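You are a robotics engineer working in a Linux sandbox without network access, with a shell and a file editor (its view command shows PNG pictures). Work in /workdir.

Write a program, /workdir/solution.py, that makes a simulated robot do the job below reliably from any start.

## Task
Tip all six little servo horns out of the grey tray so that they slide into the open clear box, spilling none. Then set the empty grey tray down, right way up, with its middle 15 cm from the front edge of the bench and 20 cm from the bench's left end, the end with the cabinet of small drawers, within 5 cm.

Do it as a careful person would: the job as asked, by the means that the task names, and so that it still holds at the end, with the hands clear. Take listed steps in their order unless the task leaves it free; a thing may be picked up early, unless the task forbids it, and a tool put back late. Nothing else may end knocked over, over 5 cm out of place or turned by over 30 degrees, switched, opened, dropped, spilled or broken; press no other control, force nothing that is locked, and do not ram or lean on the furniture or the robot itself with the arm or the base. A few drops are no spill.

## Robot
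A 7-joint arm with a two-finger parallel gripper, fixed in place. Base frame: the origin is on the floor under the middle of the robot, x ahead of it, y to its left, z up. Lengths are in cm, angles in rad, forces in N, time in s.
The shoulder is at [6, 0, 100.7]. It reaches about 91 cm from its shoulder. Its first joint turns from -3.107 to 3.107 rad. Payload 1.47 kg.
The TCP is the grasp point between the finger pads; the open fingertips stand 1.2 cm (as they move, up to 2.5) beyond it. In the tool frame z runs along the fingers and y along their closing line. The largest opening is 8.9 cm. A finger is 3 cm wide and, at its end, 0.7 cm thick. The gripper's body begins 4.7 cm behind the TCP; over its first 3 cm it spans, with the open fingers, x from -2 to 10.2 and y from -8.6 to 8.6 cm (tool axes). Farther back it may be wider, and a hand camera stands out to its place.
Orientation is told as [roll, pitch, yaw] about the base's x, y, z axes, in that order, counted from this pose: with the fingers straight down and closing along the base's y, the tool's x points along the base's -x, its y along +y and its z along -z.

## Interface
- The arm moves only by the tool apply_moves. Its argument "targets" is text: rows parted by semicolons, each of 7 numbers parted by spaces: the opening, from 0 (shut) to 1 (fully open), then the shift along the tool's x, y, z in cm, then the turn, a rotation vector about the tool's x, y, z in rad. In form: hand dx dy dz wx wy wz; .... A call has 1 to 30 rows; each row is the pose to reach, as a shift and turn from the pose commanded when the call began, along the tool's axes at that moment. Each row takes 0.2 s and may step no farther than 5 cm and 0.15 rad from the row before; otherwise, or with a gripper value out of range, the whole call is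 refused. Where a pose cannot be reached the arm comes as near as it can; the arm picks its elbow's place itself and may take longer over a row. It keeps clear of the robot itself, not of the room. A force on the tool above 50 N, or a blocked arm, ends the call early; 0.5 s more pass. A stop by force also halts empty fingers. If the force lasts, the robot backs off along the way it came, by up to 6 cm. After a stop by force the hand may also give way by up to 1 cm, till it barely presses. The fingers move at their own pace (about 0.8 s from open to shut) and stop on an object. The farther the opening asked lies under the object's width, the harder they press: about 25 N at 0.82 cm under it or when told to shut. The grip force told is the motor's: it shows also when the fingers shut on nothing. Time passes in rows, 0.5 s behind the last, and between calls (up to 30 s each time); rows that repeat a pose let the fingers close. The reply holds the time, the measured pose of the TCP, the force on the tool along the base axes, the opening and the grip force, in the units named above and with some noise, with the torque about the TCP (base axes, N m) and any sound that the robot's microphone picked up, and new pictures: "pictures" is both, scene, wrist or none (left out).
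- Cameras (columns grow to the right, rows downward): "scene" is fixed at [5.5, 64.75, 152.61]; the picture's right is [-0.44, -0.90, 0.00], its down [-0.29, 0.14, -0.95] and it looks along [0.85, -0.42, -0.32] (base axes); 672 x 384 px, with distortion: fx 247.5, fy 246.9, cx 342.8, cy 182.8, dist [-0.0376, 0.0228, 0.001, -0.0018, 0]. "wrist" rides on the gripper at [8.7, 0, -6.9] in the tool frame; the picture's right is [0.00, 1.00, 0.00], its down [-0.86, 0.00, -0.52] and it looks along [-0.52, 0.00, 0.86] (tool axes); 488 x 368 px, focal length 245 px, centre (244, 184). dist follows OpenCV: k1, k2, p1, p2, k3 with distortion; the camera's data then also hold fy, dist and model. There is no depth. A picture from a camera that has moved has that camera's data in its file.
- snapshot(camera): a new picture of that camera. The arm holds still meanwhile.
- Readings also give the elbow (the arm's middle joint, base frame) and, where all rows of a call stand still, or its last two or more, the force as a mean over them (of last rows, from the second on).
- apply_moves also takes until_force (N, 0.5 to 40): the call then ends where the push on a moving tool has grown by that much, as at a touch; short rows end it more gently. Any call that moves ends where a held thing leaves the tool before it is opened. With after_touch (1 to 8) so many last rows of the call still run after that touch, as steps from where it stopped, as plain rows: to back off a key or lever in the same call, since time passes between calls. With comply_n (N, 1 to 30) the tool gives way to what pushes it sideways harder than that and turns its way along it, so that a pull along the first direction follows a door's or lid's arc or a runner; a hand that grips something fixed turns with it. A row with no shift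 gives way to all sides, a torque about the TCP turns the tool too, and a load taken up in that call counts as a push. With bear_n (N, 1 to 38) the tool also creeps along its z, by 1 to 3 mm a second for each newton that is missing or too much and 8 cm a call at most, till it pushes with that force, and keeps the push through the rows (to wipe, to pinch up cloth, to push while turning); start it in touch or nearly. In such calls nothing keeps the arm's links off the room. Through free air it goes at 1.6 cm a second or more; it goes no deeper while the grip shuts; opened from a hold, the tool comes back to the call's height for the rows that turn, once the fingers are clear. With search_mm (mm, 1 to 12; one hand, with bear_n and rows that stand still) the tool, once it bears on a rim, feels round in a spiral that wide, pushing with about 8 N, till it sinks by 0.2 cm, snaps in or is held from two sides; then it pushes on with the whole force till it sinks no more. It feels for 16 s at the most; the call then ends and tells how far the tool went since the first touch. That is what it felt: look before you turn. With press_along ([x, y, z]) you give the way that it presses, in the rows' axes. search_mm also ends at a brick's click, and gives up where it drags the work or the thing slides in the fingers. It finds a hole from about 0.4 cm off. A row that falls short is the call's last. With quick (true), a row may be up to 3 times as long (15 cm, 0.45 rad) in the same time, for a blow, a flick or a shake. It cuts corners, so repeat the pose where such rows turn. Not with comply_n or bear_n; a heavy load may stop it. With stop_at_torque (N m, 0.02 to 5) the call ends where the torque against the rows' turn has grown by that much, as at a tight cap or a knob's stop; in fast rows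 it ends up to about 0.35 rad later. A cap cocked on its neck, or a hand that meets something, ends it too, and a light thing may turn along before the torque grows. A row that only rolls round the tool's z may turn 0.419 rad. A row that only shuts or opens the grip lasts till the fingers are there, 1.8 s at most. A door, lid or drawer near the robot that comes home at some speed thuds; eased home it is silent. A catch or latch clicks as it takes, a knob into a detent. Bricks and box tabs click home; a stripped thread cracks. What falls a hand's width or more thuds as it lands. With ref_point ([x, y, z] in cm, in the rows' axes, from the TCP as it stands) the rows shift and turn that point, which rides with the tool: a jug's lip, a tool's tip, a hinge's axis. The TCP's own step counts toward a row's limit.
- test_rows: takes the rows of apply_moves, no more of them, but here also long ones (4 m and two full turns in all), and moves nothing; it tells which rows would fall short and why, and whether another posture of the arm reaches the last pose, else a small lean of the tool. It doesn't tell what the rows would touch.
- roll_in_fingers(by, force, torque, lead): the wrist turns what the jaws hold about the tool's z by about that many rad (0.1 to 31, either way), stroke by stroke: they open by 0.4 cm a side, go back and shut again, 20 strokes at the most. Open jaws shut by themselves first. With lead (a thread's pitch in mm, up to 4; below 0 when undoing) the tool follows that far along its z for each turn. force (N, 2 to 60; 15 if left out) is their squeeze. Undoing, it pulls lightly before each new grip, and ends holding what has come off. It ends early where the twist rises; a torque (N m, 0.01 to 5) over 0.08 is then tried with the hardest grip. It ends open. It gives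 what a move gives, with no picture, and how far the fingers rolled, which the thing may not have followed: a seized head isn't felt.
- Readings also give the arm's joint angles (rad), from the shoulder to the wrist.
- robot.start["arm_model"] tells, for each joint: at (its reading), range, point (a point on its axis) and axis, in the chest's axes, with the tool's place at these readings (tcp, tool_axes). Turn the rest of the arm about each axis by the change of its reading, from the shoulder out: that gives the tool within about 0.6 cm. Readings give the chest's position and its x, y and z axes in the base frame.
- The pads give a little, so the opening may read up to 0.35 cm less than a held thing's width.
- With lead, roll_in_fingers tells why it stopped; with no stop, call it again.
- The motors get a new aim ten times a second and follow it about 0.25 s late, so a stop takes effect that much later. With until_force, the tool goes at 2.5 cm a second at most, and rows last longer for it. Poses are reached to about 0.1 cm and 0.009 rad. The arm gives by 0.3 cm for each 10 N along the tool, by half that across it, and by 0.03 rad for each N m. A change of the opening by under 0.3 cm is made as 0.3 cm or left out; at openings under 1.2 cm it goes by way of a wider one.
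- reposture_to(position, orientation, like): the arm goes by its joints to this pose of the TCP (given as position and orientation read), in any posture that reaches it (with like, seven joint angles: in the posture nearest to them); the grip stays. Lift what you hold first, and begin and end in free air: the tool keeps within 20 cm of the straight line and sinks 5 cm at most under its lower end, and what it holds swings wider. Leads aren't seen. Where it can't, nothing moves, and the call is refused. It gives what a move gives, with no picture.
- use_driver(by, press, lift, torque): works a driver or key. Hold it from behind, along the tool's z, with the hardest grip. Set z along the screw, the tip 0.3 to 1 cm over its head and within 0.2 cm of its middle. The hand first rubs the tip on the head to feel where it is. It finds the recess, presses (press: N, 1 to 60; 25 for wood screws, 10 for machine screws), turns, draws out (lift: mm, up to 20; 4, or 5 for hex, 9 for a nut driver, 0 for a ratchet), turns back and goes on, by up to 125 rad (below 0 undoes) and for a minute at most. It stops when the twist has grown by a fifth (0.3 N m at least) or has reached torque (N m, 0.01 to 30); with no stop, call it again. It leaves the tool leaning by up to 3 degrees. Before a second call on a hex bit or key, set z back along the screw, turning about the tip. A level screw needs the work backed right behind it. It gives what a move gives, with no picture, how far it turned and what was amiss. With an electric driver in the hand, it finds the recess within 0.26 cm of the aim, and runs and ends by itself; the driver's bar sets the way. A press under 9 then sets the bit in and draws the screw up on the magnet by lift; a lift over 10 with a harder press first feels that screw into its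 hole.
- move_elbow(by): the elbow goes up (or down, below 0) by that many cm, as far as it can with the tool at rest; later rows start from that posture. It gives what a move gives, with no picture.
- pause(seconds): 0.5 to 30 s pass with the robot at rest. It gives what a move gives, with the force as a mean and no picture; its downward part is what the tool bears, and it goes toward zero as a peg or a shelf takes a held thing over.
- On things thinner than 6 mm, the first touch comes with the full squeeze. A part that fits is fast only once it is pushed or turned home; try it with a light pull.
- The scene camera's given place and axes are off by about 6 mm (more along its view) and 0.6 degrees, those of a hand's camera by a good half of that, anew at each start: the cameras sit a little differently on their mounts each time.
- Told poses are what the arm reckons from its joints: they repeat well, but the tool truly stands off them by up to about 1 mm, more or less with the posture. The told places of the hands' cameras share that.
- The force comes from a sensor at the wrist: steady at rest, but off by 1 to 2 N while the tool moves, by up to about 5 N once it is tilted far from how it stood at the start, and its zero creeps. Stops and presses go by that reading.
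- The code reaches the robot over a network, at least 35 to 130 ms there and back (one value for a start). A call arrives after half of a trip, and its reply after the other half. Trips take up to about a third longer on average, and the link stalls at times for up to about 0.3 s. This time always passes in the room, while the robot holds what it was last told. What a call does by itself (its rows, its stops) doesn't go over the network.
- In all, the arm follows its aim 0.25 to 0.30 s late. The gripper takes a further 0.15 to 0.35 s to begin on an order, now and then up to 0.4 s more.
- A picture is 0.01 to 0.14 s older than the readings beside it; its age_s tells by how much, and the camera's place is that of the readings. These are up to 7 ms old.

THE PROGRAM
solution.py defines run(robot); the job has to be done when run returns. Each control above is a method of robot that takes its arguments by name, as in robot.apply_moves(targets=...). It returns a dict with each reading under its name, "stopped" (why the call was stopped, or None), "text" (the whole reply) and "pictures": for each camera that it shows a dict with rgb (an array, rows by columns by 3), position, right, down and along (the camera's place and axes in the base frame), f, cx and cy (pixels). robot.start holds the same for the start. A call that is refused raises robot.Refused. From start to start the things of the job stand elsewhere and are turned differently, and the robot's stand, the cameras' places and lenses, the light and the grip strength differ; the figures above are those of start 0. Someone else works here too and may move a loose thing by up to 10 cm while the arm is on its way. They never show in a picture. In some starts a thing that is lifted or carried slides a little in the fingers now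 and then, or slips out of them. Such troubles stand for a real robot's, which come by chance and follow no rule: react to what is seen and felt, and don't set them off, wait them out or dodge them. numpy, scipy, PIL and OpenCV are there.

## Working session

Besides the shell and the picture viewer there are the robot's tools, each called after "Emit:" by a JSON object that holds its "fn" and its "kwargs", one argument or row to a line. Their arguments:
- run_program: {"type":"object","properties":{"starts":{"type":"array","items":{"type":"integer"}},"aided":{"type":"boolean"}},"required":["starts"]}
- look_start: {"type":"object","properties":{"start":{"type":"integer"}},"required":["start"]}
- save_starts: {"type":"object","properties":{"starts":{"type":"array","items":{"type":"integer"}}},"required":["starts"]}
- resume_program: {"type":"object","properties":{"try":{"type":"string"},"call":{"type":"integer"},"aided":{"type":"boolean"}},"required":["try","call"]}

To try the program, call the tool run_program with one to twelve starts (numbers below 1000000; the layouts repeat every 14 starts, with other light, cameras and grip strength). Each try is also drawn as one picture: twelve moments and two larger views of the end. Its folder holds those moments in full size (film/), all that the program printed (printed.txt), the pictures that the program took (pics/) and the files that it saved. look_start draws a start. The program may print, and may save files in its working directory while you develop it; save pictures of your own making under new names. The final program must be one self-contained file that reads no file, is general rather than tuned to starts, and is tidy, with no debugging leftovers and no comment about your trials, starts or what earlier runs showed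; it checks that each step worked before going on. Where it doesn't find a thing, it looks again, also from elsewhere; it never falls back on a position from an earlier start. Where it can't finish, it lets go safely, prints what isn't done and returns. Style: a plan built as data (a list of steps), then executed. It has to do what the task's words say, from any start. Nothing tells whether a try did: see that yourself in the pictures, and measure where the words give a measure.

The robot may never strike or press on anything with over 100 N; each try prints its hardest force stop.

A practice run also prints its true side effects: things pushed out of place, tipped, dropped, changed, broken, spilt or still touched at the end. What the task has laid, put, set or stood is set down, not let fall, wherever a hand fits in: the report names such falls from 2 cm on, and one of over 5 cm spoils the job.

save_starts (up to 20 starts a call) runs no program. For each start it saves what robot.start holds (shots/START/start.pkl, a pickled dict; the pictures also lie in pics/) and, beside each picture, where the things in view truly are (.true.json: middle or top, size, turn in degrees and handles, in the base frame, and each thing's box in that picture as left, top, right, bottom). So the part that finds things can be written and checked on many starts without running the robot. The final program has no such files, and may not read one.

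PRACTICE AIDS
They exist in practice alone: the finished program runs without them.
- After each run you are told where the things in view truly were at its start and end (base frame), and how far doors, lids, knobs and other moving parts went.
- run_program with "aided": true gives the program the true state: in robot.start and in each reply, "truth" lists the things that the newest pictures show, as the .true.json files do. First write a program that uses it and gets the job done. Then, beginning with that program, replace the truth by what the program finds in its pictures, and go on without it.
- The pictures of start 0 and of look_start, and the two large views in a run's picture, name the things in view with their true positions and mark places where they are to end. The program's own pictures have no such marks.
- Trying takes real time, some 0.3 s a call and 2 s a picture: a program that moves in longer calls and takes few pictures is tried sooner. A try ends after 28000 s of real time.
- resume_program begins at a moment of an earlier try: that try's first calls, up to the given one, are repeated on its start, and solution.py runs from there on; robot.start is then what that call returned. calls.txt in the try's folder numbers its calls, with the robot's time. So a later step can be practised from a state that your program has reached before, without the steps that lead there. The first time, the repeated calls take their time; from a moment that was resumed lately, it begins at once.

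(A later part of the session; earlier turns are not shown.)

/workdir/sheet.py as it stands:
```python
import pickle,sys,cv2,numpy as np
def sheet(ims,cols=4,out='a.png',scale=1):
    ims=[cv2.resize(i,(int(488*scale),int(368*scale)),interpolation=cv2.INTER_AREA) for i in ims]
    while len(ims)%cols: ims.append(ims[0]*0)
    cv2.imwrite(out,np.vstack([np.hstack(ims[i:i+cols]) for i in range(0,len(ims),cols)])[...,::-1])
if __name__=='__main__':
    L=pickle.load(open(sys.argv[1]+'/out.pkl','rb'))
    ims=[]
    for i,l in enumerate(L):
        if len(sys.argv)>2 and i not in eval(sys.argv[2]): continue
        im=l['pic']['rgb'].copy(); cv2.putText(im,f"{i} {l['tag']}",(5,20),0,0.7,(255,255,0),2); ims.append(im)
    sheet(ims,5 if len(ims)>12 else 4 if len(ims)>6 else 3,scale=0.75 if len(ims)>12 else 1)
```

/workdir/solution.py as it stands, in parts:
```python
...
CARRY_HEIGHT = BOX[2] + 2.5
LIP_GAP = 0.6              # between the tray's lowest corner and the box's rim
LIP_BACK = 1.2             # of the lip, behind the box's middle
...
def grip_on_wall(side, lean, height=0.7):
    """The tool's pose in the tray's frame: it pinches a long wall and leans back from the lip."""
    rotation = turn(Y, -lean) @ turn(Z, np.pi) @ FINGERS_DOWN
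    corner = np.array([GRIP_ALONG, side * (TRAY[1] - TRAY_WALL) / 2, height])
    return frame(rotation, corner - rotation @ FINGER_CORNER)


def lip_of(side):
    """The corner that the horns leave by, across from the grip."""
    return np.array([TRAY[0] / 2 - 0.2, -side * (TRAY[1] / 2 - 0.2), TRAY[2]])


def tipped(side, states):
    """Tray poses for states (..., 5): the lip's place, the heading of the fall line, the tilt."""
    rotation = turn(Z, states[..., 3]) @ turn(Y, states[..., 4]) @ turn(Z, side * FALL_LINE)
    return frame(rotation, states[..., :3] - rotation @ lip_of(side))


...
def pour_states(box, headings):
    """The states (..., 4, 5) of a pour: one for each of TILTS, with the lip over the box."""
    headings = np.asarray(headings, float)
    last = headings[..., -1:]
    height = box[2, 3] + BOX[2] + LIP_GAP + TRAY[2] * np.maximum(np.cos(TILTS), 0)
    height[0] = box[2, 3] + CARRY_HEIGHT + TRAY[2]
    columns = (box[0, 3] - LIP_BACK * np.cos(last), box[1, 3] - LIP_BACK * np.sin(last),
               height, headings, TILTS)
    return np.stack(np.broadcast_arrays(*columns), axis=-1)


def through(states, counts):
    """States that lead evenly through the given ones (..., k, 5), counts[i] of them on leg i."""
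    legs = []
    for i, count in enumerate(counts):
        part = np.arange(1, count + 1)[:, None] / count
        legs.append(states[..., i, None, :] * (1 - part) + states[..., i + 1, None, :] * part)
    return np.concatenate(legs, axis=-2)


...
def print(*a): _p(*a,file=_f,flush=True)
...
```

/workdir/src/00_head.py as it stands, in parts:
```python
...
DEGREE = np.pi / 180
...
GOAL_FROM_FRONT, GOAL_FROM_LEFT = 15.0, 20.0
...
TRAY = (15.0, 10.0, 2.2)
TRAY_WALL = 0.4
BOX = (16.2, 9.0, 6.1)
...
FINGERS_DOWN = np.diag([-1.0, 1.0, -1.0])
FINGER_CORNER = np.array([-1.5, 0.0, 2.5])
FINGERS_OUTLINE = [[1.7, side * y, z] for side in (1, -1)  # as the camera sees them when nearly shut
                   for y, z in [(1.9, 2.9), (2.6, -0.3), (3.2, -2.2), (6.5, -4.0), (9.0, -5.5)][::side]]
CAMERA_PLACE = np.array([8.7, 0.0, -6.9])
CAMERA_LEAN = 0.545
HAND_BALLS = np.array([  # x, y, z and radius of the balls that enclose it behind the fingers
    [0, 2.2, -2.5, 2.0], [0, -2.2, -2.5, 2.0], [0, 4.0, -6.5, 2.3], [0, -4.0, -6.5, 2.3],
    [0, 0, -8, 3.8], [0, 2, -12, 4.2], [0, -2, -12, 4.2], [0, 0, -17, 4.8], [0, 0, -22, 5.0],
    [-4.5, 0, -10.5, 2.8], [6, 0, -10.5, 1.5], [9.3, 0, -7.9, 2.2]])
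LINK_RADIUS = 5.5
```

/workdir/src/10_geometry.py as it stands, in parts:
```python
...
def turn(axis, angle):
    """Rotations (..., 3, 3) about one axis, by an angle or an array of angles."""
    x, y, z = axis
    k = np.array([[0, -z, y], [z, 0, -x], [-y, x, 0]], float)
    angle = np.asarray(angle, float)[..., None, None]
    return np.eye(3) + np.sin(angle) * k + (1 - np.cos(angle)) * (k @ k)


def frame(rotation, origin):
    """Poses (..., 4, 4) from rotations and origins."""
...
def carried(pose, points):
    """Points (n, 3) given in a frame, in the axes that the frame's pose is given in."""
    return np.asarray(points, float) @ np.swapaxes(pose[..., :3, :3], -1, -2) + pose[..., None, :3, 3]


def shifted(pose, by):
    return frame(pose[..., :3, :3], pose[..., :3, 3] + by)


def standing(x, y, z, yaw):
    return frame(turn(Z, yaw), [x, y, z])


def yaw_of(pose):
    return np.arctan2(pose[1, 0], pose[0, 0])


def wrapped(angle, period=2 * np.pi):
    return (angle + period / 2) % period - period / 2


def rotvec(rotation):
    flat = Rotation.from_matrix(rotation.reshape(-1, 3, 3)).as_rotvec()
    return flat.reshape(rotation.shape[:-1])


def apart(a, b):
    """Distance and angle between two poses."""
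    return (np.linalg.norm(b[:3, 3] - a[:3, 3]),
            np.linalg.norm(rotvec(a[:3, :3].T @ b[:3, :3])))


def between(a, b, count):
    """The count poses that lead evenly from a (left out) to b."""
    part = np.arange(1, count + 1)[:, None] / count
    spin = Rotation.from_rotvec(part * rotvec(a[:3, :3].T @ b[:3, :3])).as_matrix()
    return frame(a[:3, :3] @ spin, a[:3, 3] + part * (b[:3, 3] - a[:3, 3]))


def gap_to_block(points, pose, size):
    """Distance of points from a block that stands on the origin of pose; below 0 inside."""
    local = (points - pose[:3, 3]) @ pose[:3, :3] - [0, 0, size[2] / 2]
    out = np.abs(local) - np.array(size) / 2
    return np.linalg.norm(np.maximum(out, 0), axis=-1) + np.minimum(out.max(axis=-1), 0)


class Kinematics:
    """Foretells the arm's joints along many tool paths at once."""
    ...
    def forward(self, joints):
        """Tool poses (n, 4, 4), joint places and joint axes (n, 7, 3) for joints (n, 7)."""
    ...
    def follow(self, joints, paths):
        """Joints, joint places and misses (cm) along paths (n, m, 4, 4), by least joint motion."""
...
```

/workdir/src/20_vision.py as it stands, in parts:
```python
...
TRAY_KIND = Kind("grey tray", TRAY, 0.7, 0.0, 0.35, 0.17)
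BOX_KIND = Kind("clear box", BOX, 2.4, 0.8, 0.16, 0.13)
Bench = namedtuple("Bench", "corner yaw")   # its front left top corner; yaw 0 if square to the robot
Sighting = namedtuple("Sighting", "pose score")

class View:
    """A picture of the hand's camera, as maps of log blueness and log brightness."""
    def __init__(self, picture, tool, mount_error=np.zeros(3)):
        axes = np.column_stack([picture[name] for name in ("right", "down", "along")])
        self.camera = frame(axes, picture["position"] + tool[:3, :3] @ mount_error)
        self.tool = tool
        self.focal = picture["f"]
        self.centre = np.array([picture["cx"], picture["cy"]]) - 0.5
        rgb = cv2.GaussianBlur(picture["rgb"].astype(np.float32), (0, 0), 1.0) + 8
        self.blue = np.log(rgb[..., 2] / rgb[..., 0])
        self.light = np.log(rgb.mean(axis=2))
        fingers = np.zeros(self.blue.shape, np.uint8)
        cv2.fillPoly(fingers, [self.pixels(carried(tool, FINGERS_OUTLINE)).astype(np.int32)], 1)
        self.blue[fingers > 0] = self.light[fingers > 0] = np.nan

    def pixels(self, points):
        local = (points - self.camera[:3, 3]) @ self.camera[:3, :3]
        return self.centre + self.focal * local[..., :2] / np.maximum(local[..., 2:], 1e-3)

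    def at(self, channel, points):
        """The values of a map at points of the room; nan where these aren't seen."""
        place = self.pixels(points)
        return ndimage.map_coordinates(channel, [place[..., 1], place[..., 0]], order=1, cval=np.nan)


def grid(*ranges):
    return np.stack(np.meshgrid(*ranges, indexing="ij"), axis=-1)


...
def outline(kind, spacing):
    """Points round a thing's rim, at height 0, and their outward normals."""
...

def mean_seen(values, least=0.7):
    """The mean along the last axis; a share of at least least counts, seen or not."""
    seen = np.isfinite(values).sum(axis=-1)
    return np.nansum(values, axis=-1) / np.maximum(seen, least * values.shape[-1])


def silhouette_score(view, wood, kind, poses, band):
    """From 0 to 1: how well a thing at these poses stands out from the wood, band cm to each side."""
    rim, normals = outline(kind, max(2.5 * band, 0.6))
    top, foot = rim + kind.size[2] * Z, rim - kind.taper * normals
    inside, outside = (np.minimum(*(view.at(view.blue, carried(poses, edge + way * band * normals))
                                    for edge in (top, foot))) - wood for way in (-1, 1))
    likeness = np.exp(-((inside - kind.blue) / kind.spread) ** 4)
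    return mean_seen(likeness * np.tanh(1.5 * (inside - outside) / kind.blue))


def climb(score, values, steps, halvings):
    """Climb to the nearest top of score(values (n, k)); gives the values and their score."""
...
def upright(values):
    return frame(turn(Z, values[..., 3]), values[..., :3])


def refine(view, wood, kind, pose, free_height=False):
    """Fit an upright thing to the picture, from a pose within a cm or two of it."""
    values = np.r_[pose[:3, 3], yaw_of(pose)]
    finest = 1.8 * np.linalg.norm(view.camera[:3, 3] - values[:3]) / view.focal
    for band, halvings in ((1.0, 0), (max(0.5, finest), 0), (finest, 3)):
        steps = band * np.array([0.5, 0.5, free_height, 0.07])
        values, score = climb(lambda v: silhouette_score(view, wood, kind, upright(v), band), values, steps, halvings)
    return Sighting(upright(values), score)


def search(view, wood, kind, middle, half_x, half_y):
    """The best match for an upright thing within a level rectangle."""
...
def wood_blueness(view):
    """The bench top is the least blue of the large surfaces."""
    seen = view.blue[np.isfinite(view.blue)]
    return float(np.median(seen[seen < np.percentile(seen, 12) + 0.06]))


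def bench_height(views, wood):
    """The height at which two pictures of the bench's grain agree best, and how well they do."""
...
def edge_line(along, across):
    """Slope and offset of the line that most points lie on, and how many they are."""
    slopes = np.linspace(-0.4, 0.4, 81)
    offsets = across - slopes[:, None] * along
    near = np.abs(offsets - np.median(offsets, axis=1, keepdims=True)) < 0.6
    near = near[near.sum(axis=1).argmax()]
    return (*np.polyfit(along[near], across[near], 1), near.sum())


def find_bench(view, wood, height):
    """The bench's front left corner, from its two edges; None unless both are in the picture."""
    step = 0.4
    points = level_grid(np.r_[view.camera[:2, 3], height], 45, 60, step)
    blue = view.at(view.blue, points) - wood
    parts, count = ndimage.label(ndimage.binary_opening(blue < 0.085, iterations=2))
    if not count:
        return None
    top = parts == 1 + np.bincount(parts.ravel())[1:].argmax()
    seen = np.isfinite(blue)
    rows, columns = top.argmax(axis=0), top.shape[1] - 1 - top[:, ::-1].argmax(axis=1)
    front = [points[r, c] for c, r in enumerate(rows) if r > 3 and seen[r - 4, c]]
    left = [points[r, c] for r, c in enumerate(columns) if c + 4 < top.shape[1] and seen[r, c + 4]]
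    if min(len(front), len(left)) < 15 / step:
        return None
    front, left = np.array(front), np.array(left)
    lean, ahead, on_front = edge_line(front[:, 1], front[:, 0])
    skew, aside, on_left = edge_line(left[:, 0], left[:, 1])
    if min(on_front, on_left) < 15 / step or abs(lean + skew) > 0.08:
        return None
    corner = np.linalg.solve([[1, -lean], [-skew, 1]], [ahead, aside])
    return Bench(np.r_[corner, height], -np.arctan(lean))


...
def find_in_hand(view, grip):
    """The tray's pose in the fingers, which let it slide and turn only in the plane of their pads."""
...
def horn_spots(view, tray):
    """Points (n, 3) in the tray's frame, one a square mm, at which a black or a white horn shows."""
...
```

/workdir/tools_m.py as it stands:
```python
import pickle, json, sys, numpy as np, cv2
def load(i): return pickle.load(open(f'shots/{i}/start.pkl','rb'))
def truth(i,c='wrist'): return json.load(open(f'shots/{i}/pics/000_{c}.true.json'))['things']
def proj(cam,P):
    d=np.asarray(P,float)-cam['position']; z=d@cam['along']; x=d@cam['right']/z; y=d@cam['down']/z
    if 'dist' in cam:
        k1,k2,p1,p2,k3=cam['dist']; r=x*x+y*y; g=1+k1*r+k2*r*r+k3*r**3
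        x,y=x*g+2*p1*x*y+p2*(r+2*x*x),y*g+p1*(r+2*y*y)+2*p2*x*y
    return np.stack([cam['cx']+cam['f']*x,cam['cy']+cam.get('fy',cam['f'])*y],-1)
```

View /workdir/a.png

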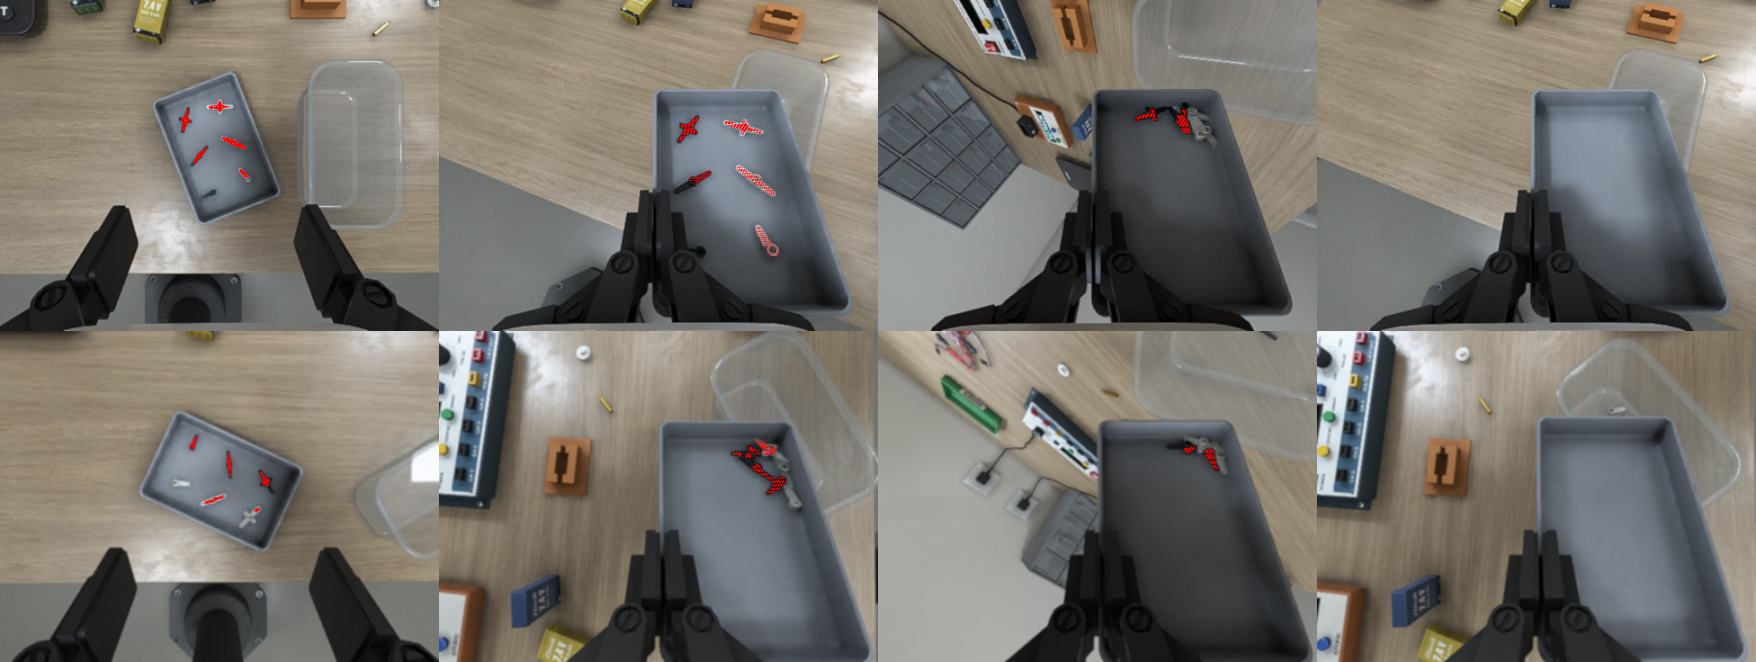

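```bash
cd /workdir; python3 - <<'E'
s=open('src/20_vision.py').read()
s=s.replace('''    slopes = np.linspace(-0.4, 0.4, 81)
    offsets = across - slopes[:, None] * along
    near = np.abs(offsets - np.median(offsets, axis=1, keepdims=True)) < 0.6
    near = near[near.sum(axis=1).argmax()]
''','''    offsets = across - np.linspace(-0.4, 0.4, 81)[:, None] * along
    near = (np.abs(offsets[:, None, :] - offsets[:, ::5, None]) < 0.6).reshape(-1, len(along))
    near = near[near.sum(axis=1).argmax()]
''')
s=s.replace('''        fingers = np.zeros(self.blue.shape, np.uint8)
        cv2.fillPoly(fingers, [self.pixels(carried(tool, FINGERS_OUTLINE)).astype(np.int32)], 1)
        self.blue[fingers > 0] = self.light[fingers > 0] = np.nan
''','''        self.hide(self.pixels(carried(tool, FINGERS_OUTLINE)))

    def hide(self, polygon):
        hidden = cv2.fillPoly(np.zeros(self.blue.shape, np.uint8), [polygon.astype(np.int32)], 1) > 0
        self.blue[hidden] = self.light[hidden] = np.nan

    def hide_thing(self, pose, size, margin):
        corners = block_corners(np.add(size, 2 * margin)) - margin * Z
        self.hide(cv2.convexHull(self.pixels(carried(pose, corners)).astype(np.int32)))
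''')
s=s.replace("def silhouette_score(view, wood, kind, poses, band):","def silhouette_score(view, wood, kind, poses, band, least=0.7):")
s=s.replace("/ kind.blue))\n","/ kind.blue), least)\n").replace("def mean_seen(values, least=0.7):","def mean_seen(values, least):")
s=s.replace("def refine(view, wood, kind, pose, free_height=False):","def refine(view, wood, kind, pose, free_height=False, least=0.7):")
s=s.replace("""        values, score = climb(lambda v: silhouette_score(view, wood, kind, upright(v), band), values, steps, halvings)""","""        values, score = climb(lambda v: silhouette_score(view, wood, kind, upright(v), band, least),
                              values, steps, halvings)""")
s=s.replace('Bench = namedtuple("Bench", "corner yaw")   # its front left top corner; yaw 0 if square to the robot\n','')
s=s.replace("return Bench(np.r_[corner, height], -np.arctan(lean))","return standing(*corner, height, -np.arctan(lean))")
s=s.replace('''"""The bench's front left corner, from its two edges; None unless both are in the picture."""''','''"""The bench's frame: at its front left top corner, x to the back. None unless both edges show."""''')
s+='''

class Clutter:
    """Where on the bench there is something other than bare wood and the known things."""
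    STEP = 0.5

    def __init__(self, views, wood, bench, known):
        self.bench = bench
        local = grid(np.arange(0, 60, self.STEP), -np.arange(0, 120, self.STEP), [0.0])[:, :, 0]
        points = carried(bench, local)
        bare = (local[..., 0] < 2) | (local[..., 1] > -2)
        for view in views:
            blue, light = view.at(view.blue, points) - wood, view.at(view.light, points)
            plain = np.abs(blue) < 0.09
            glare = (np.abs(blue - 0.1) < 0.15) & (light > np.median(light[plain]) + 0.15)
            bare |= plain | glare
        for pose, size in known:
            bare |= gap_to_block(points, pose, size) < 3
        self.gaps = self.STEP * ndimage.distance_transform_edt(~ndimage.binary_opening(~bare))

    def gap(self, points):
        """The level distance of points from the nearest clutter."""
        cells = ((points - self.bench[:3, 3]) @ self.bench[:3, :2]) * [1, -1] / self.STEP
        within = np.clip(cells, 0, np.array(self.gaps.shape) - 1).astype(int)
        return np.hypot(self.gaps[within[..., 0], within[..., 1]],
                        self.STEP * np.linalg.norm(np.minimum(cells, 0), axis=-1))
'''
open('src/20_vision.py','w').write(s)

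s=open('src/10_geometry.py').read()
s=s.replace('''def gap_to_block(''','''def block_corners(size):
    return np.array(list(itertools.product((-0.5, 0.5), (-0.5, 0.5), (0, 1)))) * size


def gap_to_block(''')
s+='''
    def relaxed(self, pose):
        """Joints for a tool pose with the elbow up and the hand's camera outward; None if out of reach."""
        east, north, _ = pose[:3, 3] - self.points[0]
        seed = np.array([[np.arctan2(north, east), 0.2, 0, 1.7, 0, 1.0, 0]])
        angles, _, misses = self.follow(seed, between(self.forward(seed)[0][0], pose, 16)[None])
        room = np.minimum(angles[0, -1] - self.limits[:, 0], self.limits[:, 1] - angles[0, -1]).min()
        wrist = self.forward(angles[:, -1])[1][0, 5]
        slack = self.span - np.linalg.norm(wrist - self.points[0])
        return angles[0, -1] if misses[0, -1] < 0.1 and room > 0.1 and slack > 0.8 else None
'''
s=s.replace("east, north, _ =","ahead, left, _ =").replace("np.arctan2(north, east)","np.arctan2(left, ahead)")
open('src/10_geometry.py','w').write(s)
E
cat > src/30_planning.py <<'E'
# ---------------------------------------------------------------- planning

CLUTTER_HEIGHT = 6.5         # allowed for whatever else stands near the bench's front
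CARRY_HEIGHT = BOX[2] + 2.5  # of the tray's underside
HOVER = 9.0                  # of the hand over its grip, for a last look
FALL_LINE = 30 * DEGREE      # between the tray's long side and the way that the horns slide
LIP_BACK = 1.5               # of the lip, behind the box's middle
TILTS = np.array([10, 50, 85, 122]) * DEGREE   # arrived, horns gathered, aimed, emptied
LIP_GAPS = np.array([2.5, 2.0, 0.9, 0.6])      # between the tray's lowest corner and the box's rim
LEANS = np.array([45, 35, 55]) * DEGREE        # of the hand at the tray's wall, the best first

Site = namedtuple("Site", "bench clutter box")
Pickup = namedtuple("Pickup", "cost tray grip")


def grip_on_wall(side, lean, along):
    """The tool's pose in the tray's frame: it pinches a long wall and leans back from the lip."""
    rotation = turn(Y, -lean) @ turn(Z, np.pi) @ FINGERS_DOWN
    corner = np.array([along, side * (TRAY[1] - TRAY_WALL) / 2, TRAY_WALL + 0.1])
    return frame(rotation, corner - rotation @ FINGER_CORNER)


def side_of(grip):
    return np.sign(grip[1, 3])


def lean_of(grip):
    return np.arctan2(grip[0, 2], -grip[2, 2])


def depth_of(grip):
    """How far the fingers reach down the wall."""
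    return TRAY[2] - carried(grip, [FINGER_CORNER])[0, 2]


def place_on_wall(side, horns):
    """The cost and the place of a pinch near the tray's balance point, clear of the horns."""
    places = np.arange(-3, 1.6, 0.25)
    near_wall = horns[side * horns[:, 1] > TRAY[1] / 2 - TRAY_WALL - 1.6]
    costs = 0.3 * np.abs(places) + 1.5 * (np.abs(near_wall[:, 0] - places[:, None]) < 0.8).any(axis=1)
    return costs.min(), places[costs.argmin()]


def lip_of(side):
    """The corner that the horns leave by, across from the grip."""
    return np.array([TRAY[0] / 2 - 0.2, -side * (TRAY[1] / 2 - 0.2), TRAY[2]])


def tipped(side, states):
    """Tray poses for states (..., 5): the lip's place, the heading of the fall line, the tilt."""
    rotation = turn(Z, states[..., 3]) @ turn(Y, states[..., 4]) @ turn(Z, side * FALL_LINE)
    return frame(rotation, states[..., :3] - rotation @ lip_of(side))


def level_state(side, tray):
    return np.r_[carried(tray, [lip_of(side)])[0], yaw_of(tray) - side * FALL_LINE, 0.0]


def pour_states(box, headings):
    """The states (..., 4, 5) of a pour: one for each of TILTS, with the lip over the box."""
    last = headings[..., -1:]
    height = box[2, 3] + BOX[2] + LIP_GAPS + TRAY[2] * np.maximum(np.cos(TILTS), 0)
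    columns = (box[0, 3] - LIP_BACK * np.cos(last), box[1, 3] - LIP_BACK * np.sin(last),
               height, headings, TILTS)
    return np.stack(np.broadcast_arrays(*columns), axis=-1)


def through(states, counts):
    """States that lead evenly through the given ones (..., k, 5), counts[i] of them on leg i."""
    legs = []
    for i, count in enumerate(counts):
        part = np.arange(1, count + 1)[:, None] / count
        legs.append(states[..., i, None, :] * (1 - part) + states[..., i + 1, None, :] * part)
    return np.concatenate(legs, axis=-2)


def heading_choices(heading, box):
    """Headings (n, 4) for a pour across the box that begins from this one, and the cost of each."""
    choices, costs = [], []
    across = yaw_of(box) + np.pi / 2
    for first in heading + np.arange(-120, 121, 30) * DEGREE:
        nearest = first + wrapped(across - first, np.pi)
        for half_turns, skew, early in itertools.product((-1, 0, 1), (-30, -15, 0, 15, 30), (0.3, 0.65, 1)):
            last = nearest + half_turns * np.pi + skew * DEGREE
            if abs(last - first) < 170 * DEGREE:
                choices.append([first, first + early * (last - first), last, last])
                costs.append((skew / 15) ** 2 + 0.2 * abs(first - heading) + (0.9 - 0.4 * early) * abs(last - first))
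    return np.array(choices), np.array(costs)


def shortfall(room, least, ample):
    """A cost that is 0 with ample room, grows as the room shrinks and is infinite below the least."""
    return np.where(room < least, np.inf, 5 * np.clip((ample - room) / (ample - least), 0, 1) ** 2)


def strain(kinematics, joints, paths, site):
    """The cost of each tool path (n, m, 4, 4) in reach and clearance, and the joints at its end."""
    angles, places, misses = kinematics.follow(joints, paths)
    shoulder, elbow, wrist, flange = kinematics.points[0], places[:, :, 3], places[:, :, 5], places[:, :, 6]
    links = np.stack([wrist, flange, (elbow + 3 * wrist) / 4, (elbow + wrist) / 2], axis=2)
    balls = np.concatenate([carried(paths, HAND_BALLS[:, :3]), links], axis=2)
    radii = np.r_[HAND_BALLS[:, 3], [LINK_RADIUS] * links.shape[2]]
    behind_edge, _, height = np.moveaxis((balls - site.bench[:3, 3]) @ site.bench[:3, :3], -1, 0)
    limits = kinematics.limits
    rooms = (  # each with the least and with an ample amount of it
        (np.hypot(np.minimum(behind_edge, 0), np.maximum(height, 0)) - radii, 2.0, 5.0),
        (np.hypot(site.clutter.gap(balls), np.maximum(height - CLUTTER_HEIGHT, 0)) - radii, 0.0, 2.0),
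        (gap_to_block(balls, site.box, BOX) - radii, 0.7, 3.0),
        (np.linalg.norm(balls[:, :, :-2, :2] - shoulder[:2], axis=-1), 17.0, 22.0),
        (np.minimum(angles - limits[:, 0], limits[:, 1] - angles), 0.08, 0.45),
        (kinematics.span - np.linalg.norm(wrist - shoulder, axis=-1), 0.3, 3.0),
        (-np.abs(np.diff(angles, axis=1)), -0.6, -0.25),
        (-misses, -0.3, -0.1))
    cost = sum(shortfall(room.reshape(len(paths), -1).min(axis=1), least, ample) for room, least, ample in rooms)
    return cost, angles[:, -1]


def footprint_room(trays, site):
    """The level gap between trays (n, 4, 4) and the box or the clutter, whichever is nearer."""
    rim = carried(trays, outline(TRAY_KIND, 1.5)[0])
    rim[..., 2] = site.box[2, 3] + BOX[2] / 2
    return np.minimum(gap_to_block(rim, site.box, BOX), site.clutter.gap(rim)).min(axis=-1)


def lift_path(tray, site):
    """Tray poses: just off the bench, then away from its edge and from the box, then up."""
    shifts = np.array([[x, y, 1.5] for x in (0, -2, 2, 4, 6) for y in (0, -2, 2)])
    choices = shifted(tray, shifts)
    inside = (choices[:, :3, 3] - site.bench[:3, 3]) @ site.bench[:3, 0]
    costs = (2 * np.maximum(2.5 - footprint_room(choices, site), 0) + np.maximum(11 - inside, 0)
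             + 0.2 * np.linalg.norm(shifts[:, :2], axis=1))
    aside = choices[costs.argmin()]
    return np.array([choices[0], aside, shifted(aside, (CARRY_HEIGHT - 1.5) * Z)])


def plan_pour(kinematics, joints, grip, tray, site):
    """The cost and the states of the best pour, for a tray that is held level at carrying height."""
    side = side_of(grip)
    now = level_state(side, tray)
    headings, costs = heading_choices(now[3], site.box)
    pours = pour_states(site.box, headings)
    states = np.concatenate([np.broadcast_to(now, (len(pours), 1, 5)), pours], axis=1)
    costs = costs + strain(kinematics, joints, tipped(side, through(states, (12, 12, 12, 6))) @ grip, site)[0]
    return costs.min(), states[costs.argmin()]


def plan_placing(kinematics, joints, grip, tray, site):
    """The cost and the tray poses of the best way from carrying height to the goal on the bench."""
    shifts = np.array([[0, 0, 0], [-2, 0, 0], [0, 2, 0], [-2, 2, 0], [2, 2, 0]])
    turns = np.arange(-165, 166, 15) * DEGREE
    now = np.r_[tray[:2, 3], site.bench[2, 3] + CARRY_HEIGHT, yaw_of(tray)]
    ends = np.array([np.r_[goal_of(site.bench) + shift, now[3] + angle] for shift in shifts for angle in turns])
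    legs = np.stack([np.broadcast_to(now, ends.shape), ends + [0, 0, CARRY_HEIGHT, 0], ends], axis=1)
    paths = upright(through(legs, (16, 4)))
    costs = (strain(kinematics, joints, paths @ grip, site)[0] + 0.5 * np.abs(ends[:, 3] - now[3])
             + np.repeat(np.linalg.norm(shifts, axis=1), len(turns))
             + shortfall(footprint_room(paths[:, -1], site), 0.7, 3.0))
    return costs.min(), paths[costs.argmin()]


def goal_of(bench):
    return carried(bench, [[GOAL_FROM_FRONT, -GOAL_FROM_LEFT, 0]])[0]


def plan_pickup(kinematics, tray, horns, site, plan_onward):
    """The grip with which the arm has most room for the lift and for what follows it, or None."""
    pickups = []
    for half_turns, side, lean in itertools.product((0, 1), (1, -1), LEANS):
        spin = turn(Z, half_turns * np.pi)
        pose = tray @ frame(spin, [0, 0, 0])
        cost, along = place_on_wall(side, horns @ spin)
        grip = grip_on_wall(side, lean, along)
        hover = shifted(pose @ grip, HOVER * Z)
        joints = kinematics.relaxed(hover)
        if joints is None:
            continue
        lift = lift_path(pose, site)
        path = np.concatenate([between(hover, pose @ grip, 4), lift @ grip])
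        more, ends = strain(kinematics, joints, path[None], site)
        if np.isfinite(more[0]):
            cost += more[0] + plan_onward(kinematics, ends[0], grip, lift[-1], site)[0]
            pickups.append(Pickup(cost + abs(lean - LEANS[0]) / (10 * DEGREE), pose, grip))
    return min((pickup for pickup in pickups if np.isfinite(pickup.cost)), key=lambda p: p.cost, default=None)
E
cat > src/40_arm.py <<'E'
# ---------------------------------------------------------------- the arm

READY = 0.17   # the opening that fits round the tray's wall


class Trouble(Exception):
    """A step did not work out."""


def evenly(start, waypoints, step, swing):
    """Poses through the waypoints that lie less than step cm and swing rad apart."""
    poses = []
    for last, waypoint in zip([start, *waypoints], waypoints):
        distance, angle = apart(last, waypoint)
        poses.extend(between(last, waypoint, int(max(distance / step, angle / swing)) + 1))
    return np.array(poses)


class Arm:
    """Moves the tool through poses given in the base frame."""

    def __init__(self, robot):
        self.robot = robot
        self.kinematics = Kinematics(robot.start)
        self.reading = robot.start
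        self.opening = 1.0
        self.mount_error = np.zeros(3)   # of the hand's camera, in tool axes

    @property
    def tool(self):
        spin = Rotation.from_euler("xyz", self.reading["orientation"]).as_matrix()
        return frame(spin @ FINGERS_DOWN, self.reading["position"])

    @property
    def joints(self):
        return np.array(self.reading["joint angles"])

    @property
    def pinching(self):
        return self.opening == 0 and self.reading["width"] > 0.1

    def send(self, poses, **options):
        """One call of rows; gives the reason if it was stopped."""
        steps = np.linalg.inv(self.tool) @ poses
        table = np.c_[np.full(len(steps), self.opening), steps[:, :3, 3], rotvec(steps[:, :3, :3])]
        rows = "; ".join(" ".join(f"{value:.4f}" for value in row) for row in table)
        self.reading = self.robot.apply_moves(targets=rows, **options)
        return self.reading["stopped"]

    def expect(self, pose, stopped):
        distance, angle = apart(self.tool, pose)
        if stopped or distance > 1.0 or angle > 0.06:
            raise Trouble(stopped or "the arm fell short of its aim")

    def drive(self, waypoints, step=3.0, swing=0.12):
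        poses = evenly(self.tool, waypoints, step, swing)
        for batch in np.array_split(poses, -(-len(poses) // 22)):
            self.expect(batch[-1], self.send(evenly(self.tool, batch, 4.9, 0.145)))

    def feel_down(self, depth, step, force):
        """Sink by at most depth, step cm a row; True if something was touched."""
        poses = evenly(self.tool, [shifted(self.tool, -depth * Z)], step, 1.0)
        return any(self.send(batch, until_force=force) for batch in np.array_split(poses, -(-len(poses) // 30)))

    def set_opening(self, opening):
        self.opening = opening
        self.send(np.array([self.tool] * 2))

    def settle_at(self, pose):
        """Go through free air to a pose, in a relaxed posture; False if it is out of reach."""
        joints = self.kinematics.relaxed(pose)
        if joints is None:
            return False
        angles = Rotation.from_matrix(pose[:3, :3] @ FINGERS_DOWN).as_euler("xyz")
        try:
            self.reading = self.robot.reposture_to(position=pose[:3, 3].tolist(), orientation=angles.tolist(),
                                                   like=joints.tolist())
        except self.robot.Refused:
            return False
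        self.expect(pose, self.reading["stopped"])
        return True

    def view(self):
        self.reading = self.robot.snapshot(camera="wrist")
        return View(self.reading["pictures"]["wrist"], self.tool, self.mount_error)

    def look_at(self, target, distance, yaw=0.0, slant=0.0):
        """A view that has the target clear of the fingers; slant 0 is from straight above."""
        for lean in slant + np.arange(0, 0.7, 0.15):
            rotation = turn(Z, yaw) @ turn(Y, -lean - SIGHT_LEAN) @ turn(Z, np.pi) @ FINGERS_DOWN
            camera = target - distance * turn(Z, yaw) @ turn(Y, -lean) @ -Z
            if self.settle_at(frame(rotation, camera - rotation @ CAMERA_PLACE)):
                return self.view()
        raise Trouble("a place to look from is out of reach")
E
cat > src/50_job.py <<'E'
# ---------------------------------------------------------------- the job

SURE = 0.6   # the score from which a thing counts as seen
SURVEY_SPOTS = [(60, 8), (68, -14), (52, 25), (72, 20), (54, -35), (45, 0)]   # x, y of the places looked at
CLOSE_LOOKS = [(0.0, 0.0), (0.7, 0.35), (-0.7, 0.35), (0.0, 0.55), (0.0, -0.2)]  # yaw, slant
CALIBRATION_LOOKS = [(1.1, 0.0), (0.0, 0.4), (-1.1, 0.0), (0.0, -0.25)]


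def same_place(a, b, within):
    return (np.linalg.norm(a[:3, 3] - b[:3, 3]) < within
            and abs(wrapped(yaw_of(a) - yaw_of(b), np.pi)) < within / 7)


class Job:
    """The steps of the job, and what they have found out so far."""

    def __init__(self, robot):
        self.arm = Arm(robot)
        self.surveys = []
        self.wood = self.bench = self.site = None
        self.tray = self.horns = None
        self.calibrated = False
        self.first_grip = self.grip = None   # the tool in the tray's frame: as taken, and now
        self.way_back = []                   # tray poses that lead out of the box again
        self.box_doubted = False

    # Looking.

    def survey_view(self, index):
        """The view from high over one of the survey spots, taken when first asked for."""
        while len(self.surveys) <= index:
            spot = np.r_[SURVEY_SPOTS[len(self.surveys)], self.arm.kinematics.points[0, 2] - 20]
            self.surveys.append(self.arm.look_at(spot, 52))
        return self.surveys[index]

    def survey_bench(self):
        self.arm.set_opening(READY)
        self.surveys = []
        self.survey_view(1)
        if self.bench is not None:
            return
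        for index in range(1, len(SURVEY_SPOTS)):
            views = [self.survey_view(index - 1), self.survey_view(index)]
            self.wood = wood_blueness(views[0])
            height, agreement = bench_height(views, self.wood)
            found = [find_bench(view, self.wood, height) for view in self.surveys] if agreement > 0.4 else []
            self.bench = next((bench for bench in found if bench is not None), None)
            if self.bench is not None:
                return
        raise Trouble("the bench's front left corner was not found")

    def find(self, kind):
        """Search the bench for a thing; gives its pose and a close view of it."""
        middle = carried(self.bench, [[20, -55, 0]])[0]
        for index in range(len(SURVEY_SPOTS)):
            sighting = search(self.survey_view(index), self.wood, kind, middle, 21, 54)
            if sighting.score > 0.4:
                found = self.find_near(kind, sighting.pose)
                if found:
                    return found
        raise Trouble(f"the {kind.name} was not found")

    def find_near(self, kind, pose):
        """Look closely from several sides, till a thing shows well where it was last seen."""
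        for yaw, slant in CLOSE_LOOKS:
            view = self.arm.look_at(pose[:3, 3], 26 + kind.size[2], yaw, slant)
            sighting = search(view, self.wood, kind, pose[:3, 3], 12, 12)
            if sighting.score > SURE:
                if same_place(sighting.pose, pose, 3.0):
                    return sighting.pose, view
                pose = sighting.pose
        return None

    def calibrate_camera(self):
        """Views of the tray from several sides tell how the camera sits and how high the bench is."""
        tray, _ = self.find(TRAY_KIND)
        equations, places = [], []
        for yaw, slant in CALIBRATION_LOOKS:
            view = self.arm.look_at(tray[:3, 3], 26, yaw, slant)
            sighting = refine(view, self.wood, TRAY_KIND, tray, free_height=True)
            if sighting.score < SURE:
                raise Trouble("the tray was lost from sight")
            equations.append(np.hstack([np.eye(3), -view.tool[:3, :3]]))
            places.append(sighting.pose[:3, 3])
        equations = np.vstack(equations + [np.hstack([np.zeros((3, 3)), 0.1 * np.eye(3)])])
        places = np.concatenate(places + [np.zeros(3)])
        solution = np.linalg.lstsq(equations, places, rcond=None)[0]
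        if np.abs(equations @ solution - places).max() > 0.4:
            raise Trouble("the views of the tray disagree")
        self.bench[2, 3], self.arm.mount_error, self.calibrated = solution[2], solution[3:], True

    def find_things(self):
        box, _ = self.find(BOX_KIND)
        self.box_doubted = self.box_doubted and same_place(box, self.site.box, 0.7)
        self.tray, view = self.find(TRAY_KIND)
        self.horns = horn_spots(view, self.tray)
        clutter = Clutter(self.surveys, self.wood, self.bench, [(self.tray, TRAY), (box, BOX)])
        self.site = Site(self.bench, clutter, box)

    def check_tray_at(self, expected):
        """The standing tray's pose from where the hand is, if it hasn't been moved."""
        sighting = refine(self.arm.view(), self.wood, TRAY_KIND, expected, least=0.5)
        if sighting.score < 0.4 or not same_place(sighting.pose, expected, 1.0):
            raise Trouble("the tray is no longer where it was")
        return sighting.pose

    def check_grip(self):
        """Measure anew how the tray sits in the fingers; gives the view."""
        view = self.arm.view()
        sighting = find_in_hand(view, self.first_grip)
        if not self.arm.pinching or sighting.score < 0.5:
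            raise Trouble("the tray is not seen in the fingers")
        self.tray, self.grip = sighting.pose, np.linalg.inv(sighting.pose) @ view.tool
        return view

    def check_box(self, view):
        """What shows of the box beside the held tray must lie where the box was measured."""
        view.hide_thing(self.tray, TRAY, 0.2)
        sighting = refine(view, self.wood, BOX_KIND, self.site.box, least=0.25)
        if sighting.score > 0.45 and same_place(sighting.pose, self.site.box, 1.0):
            return
        if not self.box_doubted:
            self.box_doubted = True
            raise Trouble("the box does not show where it was")

    # Handling.

    def carry(self, trays, **pace):
        self.arm.drive(np.asarray(trays) @ self.grip, **pace)
        return self.check_grip()

    def pick_up(self):
        arm = self.arm
        onward = plan_pour if len(self.horns) else plan_placing
        pickup = plan_pickup(arm.kinematics, self.tray, self.horns, self.site, onward)
        if pickup is None or not arm.settle_at(shifted(pickup.tray @ pickup.grip, HOVER * Z)):
            raise Trouble("no grip on the tray is within reach")
        tray = self.check_tray_at(pickup.tray)
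        arm.drive([shifted(tray @ pickup.grip, 2.7 * Z)], step=2.0)
        tray = self.check_tray_at(tray)
        arm.drive([shifted(tray @ pickup.grip, 2.5 * Z)])
        if not arm.feel_down(1.7, step=0.3, force=3.0):
            arm.feel_down(1.4, step=0.08, force=2.0)
        if not 1.1 < depth_of(np.linalg.inv(tray) @ arm.tool) < 2.2:
            raise Trouble("the finger did not come down to the tray's floor")
        arm.drive([shifted(arm.tool, 0.08 * Z)])
        self.first_grip = self.grip = np.linalg.inv(tray) @ arm.tool
        arm.set_opening(0)
        if not arm.pinching or arm.reading["width"] > 2 * TRAY_WALL:
            arm.set_opening(READY)
            raise Trouble("the fingers did not shut on the bare wall")
        lift = lift_path(tray, self.site)
        self.carry(lift[:1], step=0.5)
        self.carry(lift[1:], step=1.5)

    def pour(self):
        arm, side = self.arm, side_of(self.grip)
        cost, states = plan_pour(arm.kinematics, arm.joints, self.grip, self.tray, self.site)
        if not np.isfinite(cost):
            raise Trouble("no pour is within reach with this grip")
        self.check_box(self.carry(tipped(side, through(states[:2], [10]))))
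        path = tipped(side, through(states[1:], (14, 10, 18)))
        self.way_back = [tipped(side, states[1])]
        for stage in np.split(path, [7, 14, 19, 24]):
            try:
                self.carry(stage)
            finally:
                nearest = min(range(len(stage)), key=lambda i: apart(stage[i] @ self.grip, arm.tool)[1])
                self.way_back = [*stage[:nearest][::-1], *self.way_back]
        self.horns = horn_spots(self.back_out(), self.tray)

    def back_out(self):
        """Turn the tray level again, the way that it was tipped."""
        way, self.way_back = self.way_back, []
        return self.carry([*way[:-1:2], way[-1]], swing=0.14)

    def set_down(self):
        arm = self.arm
        cost, path = plan_placing(arm.kinematics, arm.joints, self.grip, self.tray, self.site)
        if not np.isfinite(cost):
            raise Trouble("the tray's place is out of reach with this grip")
        self.carry(path[:16])
        self.carry([shifted(path[-1], 2.0 * Z)], step=2.0)
        self.carry([shifted(path[-1], 1.0 * Z)])
        if not arm.feel_down(2.0, step=0.1, force=3.0):
            raise Trouble("the tray did not touch the bench")
        self.let_go()
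        self.tray = path[-1]

    def let_go(self):
        self.arm.set_opening(READY)
        self.grip = self.first_grip = None
        self.arm.drive([shifted(self.arm.tool, 12 * Z)], step=2.0)

    def check_result(self):
        self.find_things()
        if len(self.horns):
            raise Trouble("horns are left in the tray")
        if not self.in_place():
            raise Trouble("the tray is not in its place")

    def in_place(self):
        return np.linalg.norm(self.tray[:3, 3] - goal_of(self.bench)) < 3.5

    def make_safe(self):
        """After a trouble: stand the tray on the bench if it is still held, and raise the hand."""
        if self.arm.pinching:
            if self.way_back:
                self.back_out()
            self.set_down()
        else:
            self.way_back = []
            self.let_go()


Step = namedtuple("Step", "title action needed")
PLAN = [
    Step("survey the bench", Job.survey_bench, lambda job: True),
    Step("calibrate the hand's camera", Job.calibrate_camera, lambda job: not job.calibrated),
    Step("find the box and the tray", Job.find_things, lambda job: True),
    Step("pick up the tray", Job.pick_up, lambda job: len(job.horns) or not job.in_place()),
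    Step("tip the horns into the box", Job.pour, lambda job: len(job.horns)),
    Step("set the tray down in its place", Job.set_down, lambda job: job.grip is not None),
    Step("check the result", Job.check_result, lambda job: True),
]
ATTEMPTS = 6


def run(robot):
    job = Job(robot)
    for _ in range(ATTEMPTS):
        try:
            for step in PLAN:
                if step.needed(job):
                    step.action(job)
            print("Done: the horns are in the box and the tray is in its place.")
            return
        except Trouble as trouble:
            print(f"Could not {step.title}: {trouble}.")
            try:
                job.make_safe()
            except Trouble as more:
                print(f"Could not make safe: {more}.")
    print("Not done.")
E
sed -i 's/^CAMERA_LEAN = 0.545/SIGHT_LEAN = 0.285   # between the fingers and a line of sight that passes well clear of them/; /least_squares/d' src/00_head.py
cat > src/x_debug.py <<'E'


# ---- development only
import pickle as _pk, traceback as _tb
_LOG=[]; _f=open('log.txt','w'); _TAG=['']; _JOB=[None]
def _say(*a): print(*a,file=_f,flush=True)
np.set_printoptions(precision=2,suppress=True,linewidth=170)
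_view=Arm.view
def _v(self):
    v=_view(self); r=self.reading
    import sys
    fr=sys._getframe(1); names=[]
    while fr and len(names)<4:
        if not fr.f_code.co_name.startswith(('_','<')): names.append(fr.f_code.co_name)
        fr=fr.f_back
    j=_JOB[0]
    _LOG.append(dict(tag='<'.join(names),pic=r['pictures']['wrist'],truth=r.get('truth',[]),tool=self.tool,mount=self.mount_error.copy(),
        reading={a:b for a,b in r.items() if a not in('pictures','truth')},wood=j.wood,first_grip=j.first_grip,box=j.site.box if j.site else None,bench=None if j.bench is None else j.bench.copy()))
    return v
Arm.view=_v
def _tr(name):
    t=[t for t in _JOB[0].arm.reading.get('truth',[]) if t['name']==name]
    return t[0] if t else None
def _wrap(name,after):
    f=getattr(Job,name)
    def _g(self,*a,**k):
        _JOB[0]=self
        try: r=f(self,*a,**k)
        except Trouble as e:
            _say(len(_LOG),name,'TROUBLE',e,'t',self.arm.reading['time_s'],'tcp',self.arm.tool[:3,3],'q',self.arm.joints); raise
        s=after(self,r)
        if s: _say(len(_LOG),name,'t',self.arm.reading['time_s'],s)
        return r
    setattr(Job,name,_g)
def _grip(j,r):
    t=_tr('horn tray'); c=carried(j.grip,[FINGER_CORNER])[0]
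    s=f"corner {c} lean {lean_of(j.grip)/DEGREE:.0f} tilt {np.arccos(j.tray[2,2])/DEGREE:.0f} z {j.tray[2,3]:.1f} w {j.arm.reading['width']}"
    if t: s+=f" err {carried(j.tray,[[0,0,1.1]])[0]-t['centre']}"
    return s
def _find(j,r):
    return None if r is None else f"{r[0][:3,3]} {yaw_of(r[0])/DEGREE:.1f}"
_wrap('check_grip',_grip); _wrap('find_near',_find)
_wrap('survey_bench',lambda j,r:f"bench {j.bench[:3,3]} {yaw_of(j.bench):.3f}")
_wrap('calibrate_camera',lambda j,r:f"z {j.bench[2,3]:.2f} mount {j.arm.mount_error}")
_wrap('find_things',lambda j,r:f"horns {len(j.horns)}")
for _n in ('pick_up','set_down','check_result','make_safe','check_box'): _wrap(_n,lambda j,r:'ok')
_wrap('pour',lambda j,r:f"left {len(j.horns)}")
PLAN=[s._replace(action=getattr(Job,s.action.__name__)) for s in PLAN]
_pp=plan_pickup
def plan_pickup(*a):
    r=_pp(*a); _say('   pickup',None if r is None else (round(float(r.cost),2),round(yaw_of(r.tray)/DEGREE),carried(r.grip,[FINGER_CORNER])[0],round(lean_of(r.grip)/DEGREE))); return r
_run=run
def run(robot):
    try: _run(robot)
    finally: _pk.dump(_LOG,open('out.pkl','wb'))
E
cat > build.sh <<'E'
cd /workdir
python3 - "$@" <<'P'
import sys,glob
parts=[open(f).read().strip('\n') for f in sorted(glob.glob('src/[0-9]*.py'))]
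s='\n\n\n'.join(parts)+'\n'
if len(sys.argv)>1: s+=open('src/x_debug.py').read()
open('solution.py','w').write(s)
P
python3 -c "import solution"
E
bash build.sh dbg
cat > t_plan.py <<'E'
import glob,time,sys,pickle
for f in ['00_head','10_geometry','20_vision','30_planning']: exec(open(f'src/{f}.py').read())
from tools_m import load,truth
from sheet import sheet
np.set_printoptions(precision=2,suppress=True,linewidth=150)
f=lambda t: standing(*t['centre'][:2],80,t['yaw']*DEGREE)
if __name__=='__main__':
  ims=[]
  for d in sorted(glob.glob('runs/004_start*')):
    try: L=pickle.load(open(d+'/out.pkl','rb'))
    except Exception: continue
    k=Kinematics(load(0)); T={t['name']:t for t in L[0]['truth']}; V=[View(l['pic'],l['tool']) for l in L[:4]]
    wood=wood_blueness(V[0]); bench=find_bench(V[0],wood,80); tray,box=f(T['horn tray']),f(T['spares box'])
    site=Site(bench,Clutter(V[:2],wood,bench,[(tray,TRAY),(box,BOX)]),box)
    ims.append(cv2.cvtColor(np.clip(site.clutter.gaps*25,0,255).astype(np.uint8)[::-1],cv2.COLOR_GRAY2RGB))
    t=time.time(); p=plan_pickup(k,tray,horn_spots(V[3],tray),site,plan_pour)
    print(d[-7:],bench[:3,3],round(time.time()-t,1),None if p is None else (round(p.cost,2),round(yaw_of(p.tray)/DEGREE),carried(p.grip,[FINGER_CORNER])[0],round(lean_of(p.grip)/DEGREE)))
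  sheet(ims,6,scale=0.5)
E
python3 t_plan.py
```

```text
_start1 [50.73 30.18 80.  ] 0.6 (np.float64(2.51), 0, array([0.75, 4.8 , 0.5 ]), 45)
start11 [50.47 29.82 80.  ] 0.8 (np.float64(2.84), 9, array([-0.5, -4.8,  0.5]), 35)
start12 [49.84 40.14 80.  ] 1.3 (np.float64(3.52), -99, array([ 0.75, -4.8 ,  0.5 ]), 45)
_start2 [55.65 34.75 80.  ] 1.0 (np.float64(3.18), 2, array([0.75, 4.8 , 0.5 ]), 45)
_start3 [45.91 35.02 80.  ] 1.4 (np.float64(3.24), 126, array([-0.75, -4.8 ,  0.5 ]), 35)
_start4 [50.37 29.4  80.  ] 1.1 (np.float64(5.16), -68, array([0.75, 4.8 , 0.5 ]), 45)
_start5 [50.37 29.68 80.  ] 0.5 (np.float64(5.69), 21, array([0.5, 4.8, 0.5]), 35)
_start6 [44.92 34.97 80.  ] 1.4 (np.float64(2.3), -115, array([0.75, 4.8 , 0.5 ]), 45)
_start7 [45.32 33.87 80.  ] 1.4 (np.float64(4.29), 119, array([-0.5,  4.8,  0.5]), 35)
_start8 [54.65 35.49 80.  ] 0.9 (np.float64(3.95), -5, array([ 0. , -4.8,  0.5]), 35)
_start9 [50.75 39.78 80.  ] 0.9 (np.float64(4.28), 6, array([0.5, 4.8, 0.5]), 35)
```

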